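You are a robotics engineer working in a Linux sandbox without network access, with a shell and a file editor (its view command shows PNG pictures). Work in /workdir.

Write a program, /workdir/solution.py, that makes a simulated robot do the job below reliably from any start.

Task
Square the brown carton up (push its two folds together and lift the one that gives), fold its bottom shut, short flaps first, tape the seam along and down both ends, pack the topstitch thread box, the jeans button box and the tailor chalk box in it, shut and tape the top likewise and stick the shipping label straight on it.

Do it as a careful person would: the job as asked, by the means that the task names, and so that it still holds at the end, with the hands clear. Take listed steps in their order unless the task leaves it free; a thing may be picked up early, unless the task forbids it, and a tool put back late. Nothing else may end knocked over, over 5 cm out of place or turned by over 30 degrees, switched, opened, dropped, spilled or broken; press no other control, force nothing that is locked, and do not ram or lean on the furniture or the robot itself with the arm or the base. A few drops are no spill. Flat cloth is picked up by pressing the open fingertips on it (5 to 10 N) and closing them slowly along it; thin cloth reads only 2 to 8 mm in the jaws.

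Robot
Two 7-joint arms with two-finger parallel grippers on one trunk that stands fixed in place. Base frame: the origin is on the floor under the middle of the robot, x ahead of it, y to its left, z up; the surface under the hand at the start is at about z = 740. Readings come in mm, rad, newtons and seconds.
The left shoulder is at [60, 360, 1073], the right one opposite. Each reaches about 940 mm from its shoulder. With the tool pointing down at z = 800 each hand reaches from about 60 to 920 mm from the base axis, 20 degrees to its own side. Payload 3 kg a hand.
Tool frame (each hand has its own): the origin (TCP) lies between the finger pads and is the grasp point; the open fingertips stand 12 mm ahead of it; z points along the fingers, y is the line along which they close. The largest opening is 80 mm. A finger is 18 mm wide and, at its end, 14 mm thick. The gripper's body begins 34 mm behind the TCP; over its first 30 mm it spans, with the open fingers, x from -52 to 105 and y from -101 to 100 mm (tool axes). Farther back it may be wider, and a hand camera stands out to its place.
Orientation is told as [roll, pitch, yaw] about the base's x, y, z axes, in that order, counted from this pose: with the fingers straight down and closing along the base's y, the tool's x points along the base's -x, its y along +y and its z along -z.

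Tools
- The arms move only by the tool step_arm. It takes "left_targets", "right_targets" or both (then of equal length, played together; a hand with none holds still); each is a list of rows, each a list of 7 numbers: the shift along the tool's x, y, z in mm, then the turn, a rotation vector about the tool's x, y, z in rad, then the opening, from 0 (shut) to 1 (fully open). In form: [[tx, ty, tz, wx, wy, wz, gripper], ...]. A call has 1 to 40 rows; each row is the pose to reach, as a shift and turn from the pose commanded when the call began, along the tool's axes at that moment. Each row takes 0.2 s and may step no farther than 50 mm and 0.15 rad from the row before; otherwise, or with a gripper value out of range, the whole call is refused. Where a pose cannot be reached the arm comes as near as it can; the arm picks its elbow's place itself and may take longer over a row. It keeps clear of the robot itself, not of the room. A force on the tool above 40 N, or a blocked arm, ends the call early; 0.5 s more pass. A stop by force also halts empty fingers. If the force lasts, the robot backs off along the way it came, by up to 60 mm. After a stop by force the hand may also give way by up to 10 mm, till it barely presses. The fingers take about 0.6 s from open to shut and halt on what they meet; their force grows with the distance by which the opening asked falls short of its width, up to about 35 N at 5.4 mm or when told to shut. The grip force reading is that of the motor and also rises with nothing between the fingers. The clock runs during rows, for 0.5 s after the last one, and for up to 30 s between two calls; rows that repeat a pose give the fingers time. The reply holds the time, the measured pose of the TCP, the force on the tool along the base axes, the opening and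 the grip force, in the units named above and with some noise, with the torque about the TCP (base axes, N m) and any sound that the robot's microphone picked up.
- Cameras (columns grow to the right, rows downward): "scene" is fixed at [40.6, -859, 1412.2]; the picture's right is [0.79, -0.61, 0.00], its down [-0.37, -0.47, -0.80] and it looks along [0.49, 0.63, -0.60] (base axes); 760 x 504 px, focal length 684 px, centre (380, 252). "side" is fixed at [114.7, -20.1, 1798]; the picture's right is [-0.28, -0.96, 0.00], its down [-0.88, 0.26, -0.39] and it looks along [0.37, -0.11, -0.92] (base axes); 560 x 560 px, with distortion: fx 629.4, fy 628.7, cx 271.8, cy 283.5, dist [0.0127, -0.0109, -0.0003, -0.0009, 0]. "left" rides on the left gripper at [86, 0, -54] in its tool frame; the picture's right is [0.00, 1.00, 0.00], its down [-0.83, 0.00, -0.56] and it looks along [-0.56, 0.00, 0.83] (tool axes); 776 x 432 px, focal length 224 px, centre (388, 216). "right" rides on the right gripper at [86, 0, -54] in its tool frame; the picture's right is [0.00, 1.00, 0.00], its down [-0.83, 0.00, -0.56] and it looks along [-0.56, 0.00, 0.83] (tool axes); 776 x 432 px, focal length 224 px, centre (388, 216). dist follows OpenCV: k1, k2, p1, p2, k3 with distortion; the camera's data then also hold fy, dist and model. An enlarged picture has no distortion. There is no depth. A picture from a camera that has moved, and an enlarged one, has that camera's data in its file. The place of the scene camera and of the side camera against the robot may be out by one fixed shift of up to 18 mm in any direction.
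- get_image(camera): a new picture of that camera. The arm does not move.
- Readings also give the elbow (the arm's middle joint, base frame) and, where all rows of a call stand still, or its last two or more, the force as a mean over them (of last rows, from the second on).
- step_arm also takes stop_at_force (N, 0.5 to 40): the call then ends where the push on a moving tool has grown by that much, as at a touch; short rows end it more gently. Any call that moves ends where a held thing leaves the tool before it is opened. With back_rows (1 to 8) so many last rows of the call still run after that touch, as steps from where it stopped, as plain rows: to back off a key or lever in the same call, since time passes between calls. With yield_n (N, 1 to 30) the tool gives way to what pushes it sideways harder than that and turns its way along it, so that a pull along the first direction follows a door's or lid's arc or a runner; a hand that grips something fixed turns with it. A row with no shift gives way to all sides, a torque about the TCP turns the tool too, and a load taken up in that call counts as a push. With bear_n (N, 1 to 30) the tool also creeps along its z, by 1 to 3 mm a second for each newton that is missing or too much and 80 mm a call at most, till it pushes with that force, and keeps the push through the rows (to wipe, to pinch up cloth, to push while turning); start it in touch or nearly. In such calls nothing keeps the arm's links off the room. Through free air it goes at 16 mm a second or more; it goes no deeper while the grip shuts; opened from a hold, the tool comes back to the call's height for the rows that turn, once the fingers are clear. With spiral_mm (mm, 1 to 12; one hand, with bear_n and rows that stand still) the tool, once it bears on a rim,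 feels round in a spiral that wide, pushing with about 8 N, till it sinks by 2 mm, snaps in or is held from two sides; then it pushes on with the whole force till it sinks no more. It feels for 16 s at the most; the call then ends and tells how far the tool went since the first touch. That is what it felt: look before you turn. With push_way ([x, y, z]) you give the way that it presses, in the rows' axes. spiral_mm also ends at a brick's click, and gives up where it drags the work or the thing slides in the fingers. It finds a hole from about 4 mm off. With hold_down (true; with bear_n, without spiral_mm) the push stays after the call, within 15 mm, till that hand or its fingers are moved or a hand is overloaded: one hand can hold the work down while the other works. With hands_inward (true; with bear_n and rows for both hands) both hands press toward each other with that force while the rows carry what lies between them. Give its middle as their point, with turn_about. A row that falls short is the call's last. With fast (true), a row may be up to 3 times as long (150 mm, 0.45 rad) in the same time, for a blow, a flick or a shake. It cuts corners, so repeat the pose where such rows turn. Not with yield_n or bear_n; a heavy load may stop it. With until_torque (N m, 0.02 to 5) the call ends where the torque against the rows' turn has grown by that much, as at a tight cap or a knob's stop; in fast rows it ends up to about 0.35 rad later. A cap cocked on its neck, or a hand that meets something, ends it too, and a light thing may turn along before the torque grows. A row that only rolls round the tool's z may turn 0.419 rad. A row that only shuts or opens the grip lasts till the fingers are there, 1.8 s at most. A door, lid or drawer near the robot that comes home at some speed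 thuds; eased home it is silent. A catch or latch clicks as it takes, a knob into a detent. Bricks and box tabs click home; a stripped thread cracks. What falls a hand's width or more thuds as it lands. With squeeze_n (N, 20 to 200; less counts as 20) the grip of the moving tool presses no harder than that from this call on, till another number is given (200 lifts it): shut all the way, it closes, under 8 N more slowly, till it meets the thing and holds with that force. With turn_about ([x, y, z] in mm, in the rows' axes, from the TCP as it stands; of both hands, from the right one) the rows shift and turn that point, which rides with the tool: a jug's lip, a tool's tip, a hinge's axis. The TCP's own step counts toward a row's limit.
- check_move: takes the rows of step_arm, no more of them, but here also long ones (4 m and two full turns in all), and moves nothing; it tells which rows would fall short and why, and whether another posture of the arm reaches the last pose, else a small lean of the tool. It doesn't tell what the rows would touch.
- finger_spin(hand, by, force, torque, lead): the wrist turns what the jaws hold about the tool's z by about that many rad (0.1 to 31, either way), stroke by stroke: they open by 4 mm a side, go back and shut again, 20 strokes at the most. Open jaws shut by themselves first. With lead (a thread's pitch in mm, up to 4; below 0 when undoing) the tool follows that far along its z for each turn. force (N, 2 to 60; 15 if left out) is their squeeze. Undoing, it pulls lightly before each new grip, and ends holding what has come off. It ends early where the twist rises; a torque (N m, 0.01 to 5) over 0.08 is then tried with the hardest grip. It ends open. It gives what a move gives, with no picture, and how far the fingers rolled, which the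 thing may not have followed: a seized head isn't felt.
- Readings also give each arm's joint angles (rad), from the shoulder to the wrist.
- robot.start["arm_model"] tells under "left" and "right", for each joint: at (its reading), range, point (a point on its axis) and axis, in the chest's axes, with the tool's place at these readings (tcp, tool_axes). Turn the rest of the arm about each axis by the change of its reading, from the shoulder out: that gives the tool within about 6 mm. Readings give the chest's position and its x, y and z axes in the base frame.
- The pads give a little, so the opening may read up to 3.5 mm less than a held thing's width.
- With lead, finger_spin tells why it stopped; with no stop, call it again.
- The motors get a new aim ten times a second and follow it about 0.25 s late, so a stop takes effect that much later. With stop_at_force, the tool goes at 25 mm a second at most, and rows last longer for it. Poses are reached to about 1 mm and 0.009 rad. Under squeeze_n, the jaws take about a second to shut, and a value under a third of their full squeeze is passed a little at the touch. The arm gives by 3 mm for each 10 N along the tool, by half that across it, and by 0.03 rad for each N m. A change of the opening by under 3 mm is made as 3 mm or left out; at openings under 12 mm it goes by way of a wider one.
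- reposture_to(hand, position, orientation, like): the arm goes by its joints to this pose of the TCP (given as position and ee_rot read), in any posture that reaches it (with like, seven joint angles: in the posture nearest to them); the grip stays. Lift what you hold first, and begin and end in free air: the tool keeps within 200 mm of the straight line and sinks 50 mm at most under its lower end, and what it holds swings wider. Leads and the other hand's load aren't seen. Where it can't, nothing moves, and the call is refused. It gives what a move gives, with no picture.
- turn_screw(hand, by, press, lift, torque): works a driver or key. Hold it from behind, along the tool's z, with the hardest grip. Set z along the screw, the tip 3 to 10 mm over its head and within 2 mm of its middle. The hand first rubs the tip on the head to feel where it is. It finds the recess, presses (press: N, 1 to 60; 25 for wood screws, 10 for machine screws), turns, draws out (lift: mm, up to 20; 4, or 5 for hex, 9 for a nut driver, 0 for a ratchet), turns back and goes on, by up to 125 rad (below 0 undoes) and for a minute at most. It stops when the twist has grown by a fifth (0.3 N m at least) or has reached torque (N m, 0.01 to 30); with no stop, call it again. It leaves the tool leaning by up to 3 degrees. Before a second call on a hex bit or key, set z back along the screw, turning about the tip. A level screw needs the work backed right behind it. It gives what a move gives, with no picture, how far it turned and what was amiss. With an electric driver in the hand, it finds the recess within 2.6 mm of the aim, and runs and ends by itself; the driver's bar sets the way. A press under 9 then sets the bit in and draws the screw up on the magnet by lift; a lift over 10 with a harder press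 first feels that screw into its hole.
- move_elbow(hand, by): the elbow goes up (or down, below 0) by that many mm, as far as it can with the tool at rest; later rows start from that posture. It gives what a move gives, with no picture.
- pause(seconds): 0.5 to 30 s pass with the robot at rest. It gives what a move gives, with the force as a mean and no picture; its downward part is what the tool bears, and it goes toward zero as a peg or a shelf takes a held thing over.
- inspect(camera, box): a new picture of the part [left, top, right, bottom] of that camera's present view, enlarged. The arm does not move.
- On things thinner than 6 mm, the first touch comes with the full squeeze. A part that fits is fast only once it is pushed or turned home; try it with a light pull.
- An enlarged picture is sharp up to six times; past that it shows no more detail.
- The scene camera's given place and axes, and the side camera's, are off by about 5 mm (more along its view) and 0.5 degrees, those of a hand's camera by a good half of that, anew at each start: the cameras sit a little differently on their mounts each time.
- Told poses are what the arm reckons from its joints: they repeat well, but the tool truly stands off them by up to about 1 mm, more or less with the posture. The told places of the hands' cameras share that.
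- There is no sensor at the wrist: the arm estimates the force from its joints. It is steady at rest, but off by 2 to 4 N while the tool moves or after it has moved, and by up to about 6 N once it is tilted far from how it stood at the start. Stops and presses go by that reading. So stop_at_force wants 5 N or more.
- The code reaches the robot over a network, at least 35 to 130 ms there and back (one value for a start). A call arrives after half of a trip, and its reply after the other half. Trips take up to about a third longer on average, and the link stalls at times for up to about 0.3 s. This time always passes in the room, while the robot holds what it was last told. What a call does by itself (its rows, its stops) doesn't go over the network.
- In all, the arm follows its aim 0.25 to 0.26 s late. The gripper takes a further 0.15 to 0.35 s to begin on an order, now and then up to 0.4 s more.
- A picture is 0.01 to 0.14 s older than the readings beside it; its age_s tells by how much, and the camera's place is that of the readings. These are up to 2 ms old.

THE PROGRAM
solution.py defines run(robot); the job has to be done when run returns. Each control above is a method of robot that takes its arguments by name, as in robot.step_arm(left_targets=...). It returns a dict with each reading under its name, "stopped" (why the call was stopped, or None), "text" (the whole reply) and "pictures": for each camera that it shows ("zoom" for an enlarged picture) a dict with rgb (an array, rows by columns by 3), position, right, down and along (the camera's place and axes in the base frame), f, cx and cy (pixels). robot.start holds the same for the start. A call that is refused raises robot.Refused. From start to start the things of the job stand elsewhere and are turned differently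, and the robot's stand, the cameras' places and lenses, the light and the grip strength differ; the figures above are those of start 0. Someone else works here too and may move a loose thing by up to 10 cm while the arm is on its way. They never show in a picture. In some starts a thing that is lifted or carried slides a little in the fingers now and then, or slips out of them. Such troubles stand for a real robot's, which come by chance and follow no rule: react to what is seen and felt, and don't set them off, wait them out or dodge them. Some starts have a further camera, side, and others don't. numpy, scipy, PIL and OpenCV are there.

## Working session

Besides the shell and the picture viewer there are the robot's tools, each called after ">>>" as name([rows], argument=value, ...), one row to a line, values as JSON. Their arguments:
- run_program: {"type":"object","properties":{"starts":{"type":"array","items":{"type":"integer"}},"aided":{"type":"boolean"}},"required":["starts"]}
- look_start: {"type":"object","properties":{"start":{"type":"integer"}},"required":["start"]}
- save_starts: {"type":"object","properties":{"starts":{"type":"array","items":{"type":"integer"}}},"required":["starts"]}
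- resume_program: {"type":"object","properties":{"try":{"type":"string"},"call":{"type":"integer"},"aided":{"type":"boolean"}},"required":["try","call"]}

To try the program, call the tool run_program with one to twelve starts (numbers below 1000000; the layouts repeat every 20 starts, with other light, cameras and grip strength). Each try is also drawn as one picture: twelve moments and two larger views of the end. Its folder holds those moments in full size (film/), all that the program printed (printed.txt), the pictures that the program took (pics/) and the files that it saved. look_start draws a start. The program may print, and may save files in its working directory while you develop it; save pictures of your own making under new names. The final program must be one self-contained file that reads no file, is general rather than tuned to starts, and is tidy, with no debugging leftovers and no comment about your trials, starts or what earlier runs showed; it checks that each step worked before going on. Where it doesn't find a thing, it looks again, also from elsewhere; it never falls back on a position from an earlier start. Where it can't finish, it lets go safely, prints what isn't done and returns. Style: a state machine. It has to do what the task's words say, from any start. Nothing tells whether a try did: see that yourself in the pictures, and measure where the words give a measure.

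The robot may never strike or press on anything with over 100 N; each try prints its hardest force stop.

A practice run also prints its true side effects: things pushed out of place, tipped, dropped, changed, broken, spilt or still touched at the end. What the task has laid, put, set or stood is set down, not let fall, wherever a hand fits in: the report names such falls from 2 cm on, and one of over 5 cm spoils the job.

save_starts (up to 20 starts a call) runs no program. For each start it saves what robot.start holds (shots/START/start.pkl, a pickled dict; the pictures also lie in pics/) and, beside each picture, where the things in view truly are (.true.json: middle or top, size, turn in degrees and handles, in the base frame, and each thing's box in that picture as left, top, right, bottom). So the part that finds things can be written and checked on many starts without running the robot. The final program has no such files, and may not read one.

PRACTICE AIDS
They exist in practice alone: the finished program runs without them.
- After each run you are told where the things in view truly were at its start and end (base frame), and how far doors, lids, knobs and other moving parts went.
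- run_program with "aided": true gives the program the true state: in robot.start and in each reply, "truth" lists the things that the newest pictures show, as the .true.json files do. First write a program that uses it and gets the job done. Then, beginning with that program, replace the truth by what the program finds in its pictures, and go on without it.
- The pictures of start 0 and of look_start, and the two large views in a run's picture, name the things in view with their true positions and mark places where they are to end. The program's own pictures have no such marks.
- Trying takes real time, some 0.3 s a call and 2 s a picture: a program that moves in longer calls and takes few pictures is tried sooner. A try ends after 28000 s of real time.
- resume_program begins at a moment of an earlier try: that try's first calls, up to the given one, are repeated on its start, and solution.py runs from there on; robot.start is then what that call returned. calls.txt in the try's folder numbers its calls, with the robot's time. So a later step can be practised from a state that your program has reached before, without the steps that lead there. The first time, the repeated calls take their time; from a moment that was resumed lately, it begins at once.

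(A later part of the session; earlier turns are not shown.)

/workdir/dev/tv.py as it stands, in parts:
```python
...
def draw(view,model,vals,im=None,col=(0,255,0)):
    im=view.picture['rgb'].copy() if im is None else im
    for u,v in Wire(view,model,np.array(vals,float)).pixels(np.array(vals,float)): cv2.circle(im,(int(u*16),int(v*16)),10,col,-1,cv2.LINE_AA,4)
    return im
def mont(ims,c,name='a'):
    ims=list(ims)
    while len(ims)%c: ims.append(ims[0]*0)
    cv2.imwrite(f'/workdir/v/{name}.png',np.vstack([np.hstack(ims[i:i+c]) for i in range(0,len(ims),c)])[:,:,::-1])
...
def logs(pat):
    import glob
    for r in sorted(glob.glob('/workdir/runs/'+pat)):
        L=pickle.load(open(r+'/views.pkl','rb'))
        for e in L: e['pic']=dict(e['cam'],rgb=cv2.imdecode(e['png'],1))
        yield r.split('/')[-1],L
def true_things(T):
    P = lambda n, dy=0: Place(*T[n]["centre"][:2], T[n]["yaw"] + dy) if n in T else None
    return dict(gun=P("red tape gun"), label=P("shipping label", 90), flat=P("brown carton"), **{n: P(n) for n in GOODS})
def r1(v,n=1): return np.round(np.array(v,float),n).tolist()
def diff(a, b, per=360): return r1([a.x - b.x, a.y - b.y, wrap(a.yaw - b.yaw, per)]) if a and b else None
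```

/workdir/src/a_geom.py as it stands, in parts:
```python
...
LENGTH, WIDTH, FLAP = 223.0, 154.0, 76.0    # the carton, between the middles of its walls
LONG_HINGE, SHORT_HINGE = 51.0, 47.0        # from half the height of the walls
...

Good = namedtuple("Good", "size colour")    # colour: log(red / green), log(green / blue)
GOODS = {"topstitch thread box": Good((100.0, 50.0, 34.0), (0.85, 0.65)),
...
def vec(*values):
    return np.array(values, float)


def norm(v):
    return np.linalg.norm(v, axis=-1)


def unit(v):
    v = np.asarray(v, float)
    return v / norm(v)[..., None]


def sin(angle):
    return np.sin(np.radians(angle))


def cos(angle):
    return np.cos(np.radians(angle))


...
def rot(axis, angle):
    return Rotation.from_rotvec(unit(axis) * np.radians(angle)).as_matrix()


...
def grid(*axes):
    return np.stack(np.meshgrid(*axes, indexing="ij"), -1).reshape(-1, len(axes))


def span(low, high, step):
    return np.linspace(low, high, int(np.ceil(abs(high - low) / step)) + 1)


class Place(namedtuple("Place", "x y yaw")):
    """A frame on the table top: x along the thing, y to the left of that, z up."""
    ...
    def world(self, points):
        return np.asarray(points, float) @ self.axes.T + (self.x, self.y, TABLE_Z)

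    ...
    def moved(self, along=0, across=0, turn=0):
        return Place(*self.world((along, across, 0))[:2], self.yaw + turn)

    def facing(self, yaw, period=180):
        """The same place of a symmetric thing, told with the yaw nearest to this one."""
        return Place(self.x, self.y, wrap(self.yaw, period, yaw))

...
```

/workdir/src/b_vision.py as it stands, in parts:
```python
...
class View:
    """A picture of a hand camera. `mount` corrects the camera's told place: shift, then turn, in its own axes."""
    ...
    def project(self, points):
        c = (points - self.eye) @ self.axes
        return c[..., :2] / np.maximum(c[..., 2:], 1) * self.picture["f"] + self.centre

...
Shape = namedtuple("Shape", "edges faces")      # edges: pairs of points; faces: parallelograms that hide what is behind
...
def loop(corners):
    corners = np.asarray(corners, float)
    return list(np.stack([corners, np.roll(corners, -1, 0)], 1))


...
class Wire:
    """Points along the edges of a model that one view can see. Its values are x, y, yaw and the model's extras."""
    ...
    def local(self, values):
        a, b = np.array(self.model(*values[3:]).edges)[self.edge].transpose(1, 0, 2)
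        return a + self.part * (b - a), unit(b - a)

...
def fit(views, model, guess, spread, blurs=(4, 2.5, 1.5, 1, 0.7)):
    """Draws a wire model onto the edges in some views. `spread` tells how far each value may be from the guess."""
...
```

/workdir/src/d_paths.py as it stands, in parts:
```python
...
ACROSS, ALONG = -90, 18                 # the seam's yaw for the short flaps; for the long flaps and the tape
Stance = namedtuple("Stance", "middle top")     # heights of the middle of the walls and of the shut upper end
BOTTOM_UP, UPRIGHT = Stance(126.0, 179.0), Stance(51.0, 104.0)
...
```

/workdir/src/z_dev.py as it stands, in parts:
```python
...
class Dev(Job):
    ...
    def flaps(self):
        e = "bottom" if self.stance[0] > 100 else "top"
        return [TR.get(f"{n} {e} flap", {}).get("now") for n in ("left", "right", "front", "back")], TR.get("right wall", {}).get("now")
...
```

View /workdir/v/a.png

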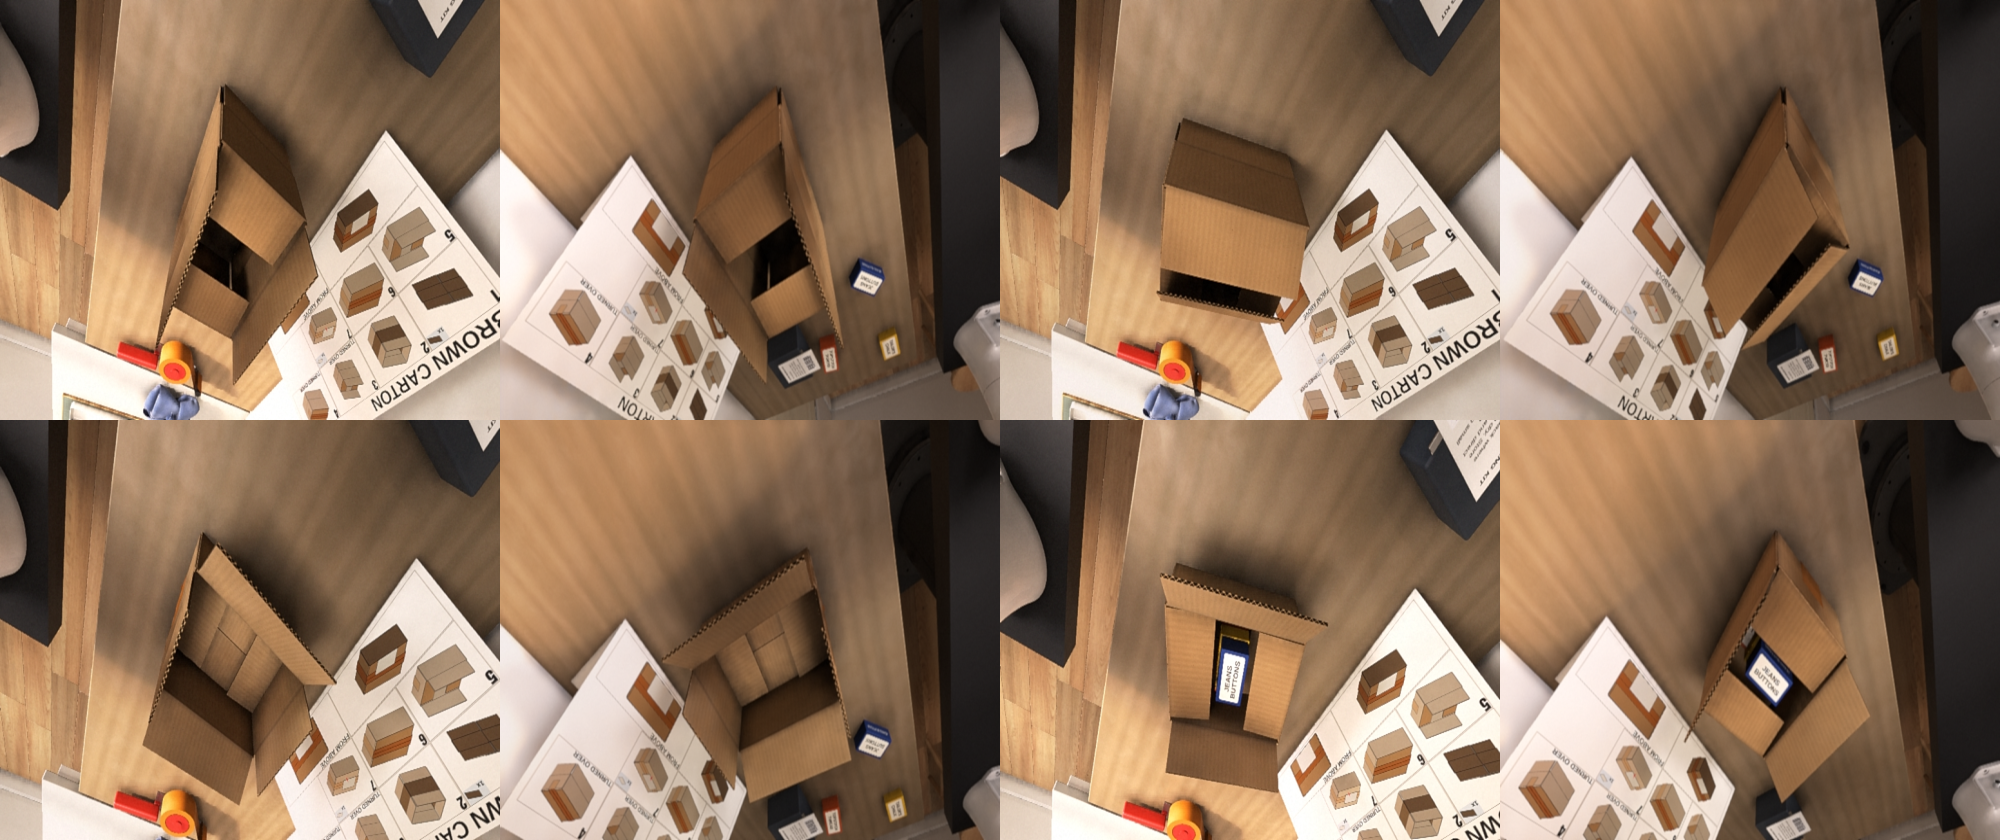

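```bash
cd /workdir; dev/sub <<'E'
@@ src/a_geom.py
<<<<
Good = namedtuple("Good", "size colour") 
====
Stance = namedtuple("Stance", "middle top")     # heights of the middle of the walls and of the shut upper end
BOTTOM_UP, UPRIGHT = Stance(126.0, 179.0), Stance(51.0, 104.0)

Good = namedtuple("Good", "size colour") 
>>>>
@@ src/d_paths.py
<<<<
Stance = namedtuple("Stance", "middle top")     # heights of the middle of the walls and of the shut upper end
BOTTOM_UP, UPRIGHT = Stance(126.0, 179.0), Stance(51.0, 104.0)
====
>>>>
@@ src/b_vision.py
<<<<
def pads_model(rise):
====
class EdgeMaps:
    """For some views: how well an edge in each of twelve directions is borne out near each pixel."""

    def __init__(self, views):
        self.views, self.maps = views, []
        for view in views:
            log = np.log(view.rgb)
            channels = np.dstack([log, 1.5 * np.diff(log, axis=-1)])
            maps = []
            for angle in range(0, 180, 15):
                way = vec(cos(angle), sin(angle))
                along, across = (grid(*[np.arange(-5, 6)] * 2)[:, ::-1] @ np.array([way, way[::-1] * (1, -1)]).T).T
                kernel = (across * np.exp(-0.5 * (along / 2.2) ** 2 - 0.5 * (across / 0.9) ** 2)).reshape(11, 11)
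                maps.append(norm(cv2.filter2D(channels, -1, 2 * kernel / abs(kernel).sum())))
            size = np.array(maps)
            strength = size ** 2 / (size ** 2 + 0.12 ** 2) * (size / (size.max(0) + 1e-6)) ** 4
            self.maps.append(np.array([cv2.GaussianBlur(cv2.dilate(each, np.ones((3, 3))), (0, 0), 1.2)
                                       for each in strength]) - 0.3)

    def evidence(self, model, values, shifts=np.zeros((1, 3))):
        """How much speaks for a model with these values, at each of some shifts."""
        place, total = Place(*values[:3]), 0
        for view, maps in zip(self.views, self.maps):
            points, ways = (each[::2] for each in Wire(view, model, values).local(values))
            right, below = (view.project(place.world(points + ways)) - view.project(place.world(points))).T
            direction = np.rint(np.degrees(np.arctan2(below, right)) / 15).astype(int) % 12
            u, v = np.rint(view.project(place.world(points) + shifts[:, None])).astype(int).T
            total += maps[direction[:, None], v.clip(0, maps.shape[1] - 1), u.clip(0, maps.shape[2] - 1)].sum(0)
        return total

    def locate(self, model, guess, extras, reach, turn):
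        """The evidence for the best place about the guess, and the values there."""
        shifts = grid(span(-reach, reach, 5), span(-reach, reach, 5), [0])
        options = []
        for yaw in guess.yaw + span(-turn, turn, 3):
            evidence = self.evidence(model, vec(guess.x, guess.y, yaw, *extras), shifts)
            options.append((evidence.max(), (*(shifts[evidence.argmax(), :2] + guess[:2]), yaw, *extras)))
        return max(options)

    def settle(self, model, values, spread, ranges):
        """Fits the model, after trying each of its last values over the whole of its range."""
        values = np.array(values)
        for _ in range(2):
            for index, trials in enumerate(ranges, len(values) - len(ranges)):
                options = np.repeat([values], len(trials) + 1, 0)
                options[1:, index] = trials
                values = max(options, key=lambda each: self.evidence(model, each)[0] - 0.03 * abs(each - values).sum())
            found = fit(self.views, model, values, spread, (4, 2.5, 1.5, 1.2))
            values = vec(*found.place, *found.extras)
        return self.evidence(model, values)[0], found

    def seek(self, model, guess, shapes, spread, ranges):
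        """The best fit of a hinged model, near the guess or else farther off. `shapes` are likely sets of its extras."""
        for reach, turn in ((25, 9), (130, 39)):
            starts = sorted((self.locate(model, guess, extras, reach, turn) for extras in shapes), reverse=True)
            _, found = max((self.settle(model, values, spread, ranges) for _, values in starts[:2]), key=lambda s: s[0])
            if found.score > 0.62:
                break
        return found if found.score > 0.5 else None


def pads_model(rise):
>>>>
<<<<
def refine(view, model, score, place, least):
====
def tube_model(angle):
    """The lying carton with its short walls at this angle, in the frame of the flat one."""
    rise = WIDTH * vec(cos(angle), 0, sin(angle))
    folds = np.array([-LENGTH / 2 * X, LENGTH / 2 * X, LENGTH / 2 * X + rise, rise - LENGTH / 2 * X]) + 2 * Z
    edges, faces = [], []
    for (a, b), hinge in zip(loop(folds), (LONG_HINGE, SHORT_HINGE) * 2):
        end, inset = (hinge + FLAP) * Y, 4 * unit(b - a)
        faces.append(np.array([a - end, b - end, b + end, a + end]))
        edges += [(a - 123 * Y, a + 123 * Y)] + [(a + inset + s * end, b - inset + s * end) for s in (-1, 1)]
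    return Shape(edges, faces)


def carton_model(stance):
    """The standing carton. Its extras are the skew of its short walls and the angles of the upper flaps."""
    def model(skew, *angles):
        shear = np.eye(3) + np.outer(X, Y) * sin(skew)
        edges, faces = [], []
        for out, angle in zip((-X, X, -Y, Y), angles):
            depth, breadth, hinge = (LENGTH, WIDTH, SHORT_HINGE) if out[0] else (WIDTH, LENGTH, LONG_HINGE)
            side, middle, top = shear @ np.cross(Z, out), out * depth / 2 @ shear.T, Z * (stance.middle + hinge)
            a, b = (middle + 1.5 * out + side * s * (breadth / 2 + 1.5) for s in (-1, 1))
            c, d = (middle + top + side * s * (breadth / 2 - 4) for s in (-1, 1))
            flap = FLAP * (Z * cos(angle) - out * sin(angle))
            faces += [np.array([a, b, b + top, a + top]), np.array([c, d, d + flap, c + flap])]
            edges += [(a + 2 * Z, b + 2 * Z), (a + 2 * Z, a + Z * (stance.middle + SHORT_HINGE)), *loop(faces[-1])]
        return Shape(edges, faces)
    return model


def find_tube(views, guess):
    """The place of the lying carton and the angle of its short walls, or None."""
    found = EdgeMaps(views).seek(tube_model, guess, [[a] for a in span(12, 110, 7)], (8, 8, 4, 5), [span(8, 130, 2)])
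    return found and (found.place, found.extras[0], found.score)


def find_carton(views, guess, stance):
    shapes = [(0, short, short, long, long) for short, long in ((0, 0), (0, -40), (95, 0), (95, -40), (95, 52), (95, 90))]
    return EdgeMaps(views).seek(carton_model(stance), guess, shapes, (8, 8, 4, 3, 6, 6, 6, 6),
                                [span(-30, 110, 5)] * 2 + [span(-70, 90, 5)] * 2)


def refine(view, model, score, place, least):
>>>>
E
cat >> dev/tv.py <<'E'
def true_carton(T, stance):
    e = "bottom" if stance[0] > 100 else "top"
    F = {n: T[f"{n} {e} flap"] for n in ("front", "back", "left", "right")}; P = {n: np.array(f["pivot"], float) for n, f in F.items()}
    c = (P["front"] + P["back"]) / 2; d = P["right"] - P["left"]; place = Place(c[0], c[1], np.degrees(np.arctan2(d[1], d[0]))).facing(-36)
    L = {n: place.local(p) for n, p in P.items()}
    s = sorted(("left", "right"), key=lambda n: L[n][0]); l = sorted(("front", "back"), key=lambda n: L[n][1])
    return place, [np.degrees((L[l[1]][0] - L[l[0]][0]) / 154)]+[F[n]["now"] for n in s+l]
def pairs(pat):
    for r,L in logs(pat):
        for a,b in zip(L,L[1:]):
            if a['hand']=='left' and b['hand']=='right' and b['n']==a['n']+1 and a['state']!='survey':
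                yield r,b,[View(e['pic'],e['mount'],e['opening']) for e in (a,b)]
E
cat > dev/t21.py <<'E'
exec(open('/workdir/dev/tv.py').read())
ims=[]; rng=np.random.default_rng(0); far=float(sys.argv[2]) if len(sys.argv)>2 else 0
for r,e,V in pairs(sys.argv[1]):
    t0=time.time()
    if e['guess'] is None:
        if e['state']=='place_flat': continue
        t=true_things(e['truth'])['flat']; ang=e['truth']['right wall']['now']
        f=find_tube(V,Place(*e['things']['flat']).facing(-90,360))
        print(r,e['n'],'tube',ang,f and (diff(f[0],t),r1(f[1]-ang),r1(f[2],2)),r1(time.time()-t0)); 
        if f: ims+=[draw(v,tube_model,[*f[0],f[1]])[:,138:638] for v in V]
        continue
    st=Stance(*e['stance']); p,x=true_carton(e['truth'],st); g=Place(*e['guess']).facing(p.yaw)
    if far: g=g.moved(*(far*unit(rng.normal(size=2))),rng.uniform(-25,25))
    f=find_carton(V,g,st)
    print(r,e['n'],r1(x,0),'guess',diff(g,p),f and (diff(f.place,p),r1(f.extras-x,0),r1(f.score,2)),r1(time.time()-t0))
    if f: ims+=[draw(v,carton_model(st),[*f.place,*f.extras])[:,138:638] for v in V]
mont(ims[:16],4)
E
python3 dev/t21.py '06[12]*'
```

```text
Traceback (most recent call last):
  File "/workdir/dev/sub", line 7, in <module>
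    s=open(f).read(); old,new=m.group(2),m.group(3)
      ~~~~^^^
TypeError: expected str, bytes or os.PathLike object, not NoneType
Traceback (most recent call last):
  File "/workdir/dev/t21.py", line 8, in <module>
    f=find_tube(V,Place(*e['things']['flat']).facing(-90,360))
      ^^^^^^^^^
NameError: name 'find_tube' is not defined. Did you mean: 'find_table'?
```

```bash
cd /workdir; cat dev/sub
```

```text
#!/usr/bin/env python3
# sub file  (stdin: blocks "<<<<\nold\n====\nnew\n>>>>"), each old must match exactly once
import sys,re
t=sys.stdin.read(); f=None
for m in re.finditer(r'^@@ (\w+)$|^<<<<\n(.*?)^====\n(.*?)^>>>>$',t,re.S|re.M):
    if m.group(1): f='/workdir/src/'+m.group(1)+'.py'; continue
    s=open(f).read(); old,new=m.group(2),m.group(3)
    if '\n....\n' in old:
        a,b=old.split('\n....\n'); 
        if s.count(a)!=1: print('FAIL start',s.count(a),a[:70]); continue
        i=s.index(a); j=s.find(b,i+len(a))
        if j<0: print('FAIL end',b[:70]); continue
        s=s[:i]+new+s[j+len(b):]
    else:
        if s.count(old)!=1: old,new=old[:-1],new[:-1]
        if s.count(old)!=1: print('FAIL',s.count(old),old[:70]); continue
        s=s.replace(old,new)
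    open(f,'w').write(s)
```

```bash
cd /workdir; sed -i 's|\^@@ (\\w+)\$|^@@ (?:src/)?(\\w+)(?:\\.py)?$|' dev/sub; grep -n finditer dev/sub; ls -t /tmp/bash_jobs.*/ | head -4; grep -l "class EdgeMaps" /tmp/bash_jobs.*/*/* 2>/dev/null; ls /tmp/bash_jobs.*/$(ls -t /tmp/bash_jobs.*/ | sed -n 3p)
```

```text
5:for m in re.finditer(r'^@@ (?:src/)?(\w+)(?:\.py)?$|^<<<<\n(.*?)^====\n(.*?)^>>>>$',t,re.S|re.M):
1b9f7cb30607
1b9f7cb30607
```

```bash
cd /workdir; dev/sub <<'E'
@@ src/a_geom.py
<<<<
Good = namedtuple("Good", "size colour") 
====
Stance = namedtuple("Stance", "middle top")     # heights of the middle of the walls and of the shut upper end
BOTTOM_UP, UPRIGHT = Stance(126.0, 179.0), Stance(51.0, 104.0)

Good = namedtuple("Good", "size colour") 
>>>>
@@ src/d_paths.py
<<<<
Stance = namedtuple("Stance", "middle top")     # heights of the middle of the walls and of the shut upper end
BOTTOM_UP, UPRIGHT = Stance(126.0, 179.0), Stance(51.0, 104.0)
====
>>>>
@@ src/b_vision.py
<<<<
def pads_model(rise):
====
class EdgeMaps:
    """For some views: how well an edge in each of twelve directions is borne out near each pixel."""

    def __init__(self, views):
        self.views, self.maps = views, []
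        for view in views:
            log = np.log(view.rgb)
            channels = np.dstack([log, 1.5 * np.diff(log, axis=-1)])
            maps = []
            for angle in range(0, 180, 15):
                along, across = (grid(*[np.arange(-5, 6)] * 2)[:, ::-1] @ rot(Z, angle)[:2, :2]).T
                kernel = (across * np.exp(-0.5 * (along / 2.2) ** 2 - 0.5 * (across / 0.9) ** 2)).reshape(11, 11)
                maps.append(norm(cv2.filter2D(channels, -1, 2 * kernel / abs(kernel).sum())))
            size = np.array(maps)
            strength = size ** 2 / (size ** 2 + 0.12 ** 2) * (size / (size.max(0) + 1e-6)) ** 4
            self.maps.append(np.array([cv2.GaussianBlur(cv2.dilate(each, np.ones((3, 3))), (0, 0), 1.2)
                                       for each in strength]) - 0.3)

    def evidence(self, model, values, shifts=np.zeros((1, 3))):
        """How much speaks for a model with these values, at each of some shifts."""
        place, total = Place(*values[:3]), 0
        for view, maps in zip(self.views, self.maps):
            points, ways = (each[::2] for each in Wire(view, model, values).local(values))
            right, below = (view.project(place.world(points + ways)) - view.project(place.world(points))).T
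            direction = np.rint(np.degrees(np.arctan2(below, right)) / 15).astype(int) % 12
            u, v = np.rint(view.project(place.world(points) + shifts[:, None])).astype(int).T
            total += maps[direction[:, None], v.clip(0, maps.shape[1] - 1), u.clip(0, maps.shape[2] - 1)].sum(0)
        return total

    def locate(self, model, guess, extras, reach, turn):
        """The evidence for the best place about the guess, and the values there."""
        shifts = grid(span(-reach, reach, 5), span(-reach, reach, 5), [0])
        options = []
        for yaw in guess.yaw + span(-turn, turn, 3):
            evidence = self.evidence(model, vec(guess.x, guess.y, yaw, *extras), shifts)
            options.append((evidence.max(), (*(shifts[evidence.argmax(), :2] + guess[:2]), yaw, *extras)))
        return max(options)

    def settle(self, model, values, spread, ranges):
        """Fits the model, after trying each of its last values over the whole of its range."""
        values = np.array(values)
        for _ in range(2):
            for index, trials in enumerate(ranges, len(values) - len(ranges)):
                options = np.repeat([values], len(trials) + 1, 0)
                options[1:, index] = trials
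                values = max(options, key=lambda each: self.evidence(model, each)[0] - 0.03 * abs(each - values).sum())
            found = fit(self.views, model, values, spread, (4, 2.5, 1.5, 1.2))
            values = vec(*found.place, *found.extras)
        return self.evidence(model, values)[0], found

    def seek(self, model, guess, shapes, spread, ranges):
        """The best fit of a hinged model, near the guess or else farther off. `shapes` are likely sets of its extras."""
        for reach, turn in ((25, 9), (130, 39)):
            starts = sorted((self.locate(model, guess, extras, reach, turn) for extras in shapes), reverse=True)
            _, found = max((self.settle(model, values, spread, ranges) for _, values in starts[:2]), key=lambda s: s[0])
            if found.score > 0.62:
                break
        return found if found.score > 0.5 else None


def pads_model(rise):
>>>>
<<<<
def refine(view, model, score, place, least):
====
def tube_model(angle):
    """The lying carton with its short walls at this angle, in the frame of the flat one."""
    rise = WIDTH * vec(cos(angle), 0, sin(angle))
    folds = np.array([-LENGTH / 2 * X, LENGTH / 2 * X, LENGTH / 2 * X + rise, rise - LENGTH / 2 * X]) + 2 * Z
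    edges, faces = [], []
    for (a, b), hinge in zip(loop(folds), (LONG_HINGE, SHORT_HINGE) * 2):
        end, inset = (hinge + FLAP) * Y, 4 * unit(b - a)
        faces.append(np.array([a - end, b - end, b + end, a + end]))
        edges += [(a - 123 * Y, a + 123 * Y)] + [(a + inset + s * end, b - inset + s * end) for s in (-1, 1)]
    return Shape(edges, faces)


def carton_model(stance):
    """The standing carton. Its extras are the skew of its short walls and the angles of the upper flaps."""
    def model(skew, *angles):
        shear = np.eye(3) + np.outer(X, Y) * sin(skew)
        edges, faces = [], []
        for out, angle in zip((-X, X, -Y, Y), angles):
            depth, breadth, hinge = (LENGTH, WIDTH, SHORT_HINGE) if out[0] else (WIDTH, LENGTH, LONG_HINGE)
            side, middle, top = shear @ np.cross(Z, out), shear @ out * depth / 2, Z * (stance.middle + hinge)
            a, b = (middle + 1.5 * out + side * s * (breadth / 2 + 1.5) for s in (-1, 1))
            c, d = (middle + top + side * s * (breadth / 2 - 4) for s in (-1, 1))
            flap = FLAP * (Z * cos(angle) - out * sin(angle))
            faces += [np.array([a, b, b + top, a + top]), np.array([c, d, d + flap, c + flap])]
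            edges += [(a + 2 * Z, b + 2 * Z), (a + 2 * Z, a + Z * (stance.middle + SHORT_HINGE)), *loop(faces[-1])]
        return Shape(edges, faces)
    return model


def find_tube(views, guess):
    """The place of the lying carton and the angle of its short walls, or None."""
    found = EdgeMaps(views).seek(tube_model, guess, [[a] for a in span(12, 110, 7)], (8, 8, 4, 5), [span(8, 130, 2)])
    return found and (found.place, found.extras[0], found.score)


def find_carton(views, guess, stance):
    shapes = [(0, short, short, long, long) for short, long in ((0, 0), (0, -40), (95, 0), (95, -40), (95, 52), (95, 90))]
    return EdgeMaps(views).seek(carton_model(stance), guess, shapes, (8, 8, 4, 3, 6, 6, 6, 6),
                                [span(-30, 110, 5)] * 2 + [span(-70, 90, 5)] * 2)


def refine(view, model, score, place, least):
>>>>
E
python3 dev/t21.py '06[12]*'
```

```text
061_start7 51 tube 2.0 ([0.8, 0.3, 0.1], 0.2, 0.58) 18.7
061_start7 72 tube 90.4 ([-0.2, -0.9, -0.2], -0.3, 0.78) 1.4
061_start7 87 [3.0, 0.0, -0.0, 0.0, 0.0] guess [-0.5, -2.5, 0.0] ([-0.3, -0.8, -0.2], [-0.0, -0.0, -1.0, -0.0, -0.0], 0.66) 3.0
061_start7 97 [0.0, 96.0, 97.0, 0.0, 0.0] guess [-0.5, 0.0, 0.8] ([-0.7, -0.6, 0.1], [-0.0, -0.0, -1.0, -0.0, 0.0], 0.74) 3.0
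062_start7 103 [0.0, 96.0, 97.0, 0.0, 0.0] guess [0.0, 0.0, 0.0] ([-0.8, -0.7, 0.1], [-0.0, -0.0, -1.0, -0.0, 0.0], 0.72) 3.4
062_start7 121 [2.0, 97.0, 96.0, -0.0, 0.0] guess [-2.0, -1.0, 0.1] ([-0.2, -0.3, 0.2], [1.0, -1.0, 0.0, -1.0, 1.0], 0.77) 3.4
062_start7 131 [2.0, 97.0, 96.0, 52.0, 52.0] guess [0.5, -1.0, 0.2] ([-0.0, -0.7, 0.2], [1.0, -0.0, 3.0, -0.0, -0.0], 0.81) 3.2
062_start7 174 [2.0, 97.0, 96.0, 90.0, 90.0] guess [-0.5, 0.0, -0.5] ([0.7, 0.3, 0.2], [1.0, 6.0, -66.0, -10.0, -22.0], 0.62) 3.2
062_start7 191 [-2.0, 0.0, -0.0, 1.0, 1.0] guess [-1.3, -0.0, 0.6] ([-0.5, -0.7, -0.6], [-1.0, -1.0, -1.0, -1.0, -0.0], 0.69) 3.0
062_start7 202 [-2.0, 0.0, -0.0, -42.0, -41.0] guess [0.5, -0.5, -0.3] ([0.2, -0.8, -0.4], [-0.0, -1.0, -1.0, 1.0, 1.0], 0.77) 2.9
062_start7 219 [-2.0, 0.0, -0.0, -42.0, -41.0] guess [-4.0, -1.0, 2.6] ([0.4, -0.7, -0.3], [-0.0, 0.0, -1.0, 0.0, 2.0], 0.74) 2.9
062_start7 240 [-2.0, 0.0, -0.0, -42.0, -41.0] guess [11.0, -0.5, 0.0] ([0.4, -0.9, -0.2], [0.0, -1.0, -1.0, 0.0, 2.0], 0.73) 2.9
062_start7 260 [-2.0, 0.0, -0.0, -42.0, -41.0] guess [0.0, 0.0, 0.0] ([0.3, -1.0, -0.2], [-0.0, -1.0, -1.0, 0.0, 2.0], 0.75) 2.9
062_start7 280 [-2.0, 0.0, -0.0, -42.0, -41.0] guess [0.0, 0.0, 0.0] ([0.4, -0.9, -0.2], [-0.0, -1.0, -1.0, 0.0, 2.0], 0.74) 2.9
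062_start7 290 [-3.0, 97.0, 96.0, -42.0, -41.0] guess [0.0, -0.5, -0.0] ([0.5, -0.8, -0.2], [0.0, -1.0, -1.0, 0.0, 2.0], 0.78) 2.9
062_start7 306 [-2.0, 96.0, 97.0, -12.0, -42.0] guess [0.0, 0.5, -1.0] ([0.0, -1.3, -0.2], [0.0, -2.0, -1.0, -1.0, 1.0], 0.82) 2.8
062_start7 316 [-2.0, 96.0, 97.0, 52.0, 52.0] guess [-1.0, 2.0, -0.1] ([0.4, -0.8, -0.0], [-0.0, 7.0, 1.0, -1.0, -0.0], 0.82) 2.8
062_start7 359 [-2.0, 96.0, 97.0, 90.0, 90.0] guess [0.0, 1.0, -0.2] ([-0.5, -0.4, -0.2], [1.0, 5.0, -16.0, -20.0, -24.0], 0.63) 2.8
```

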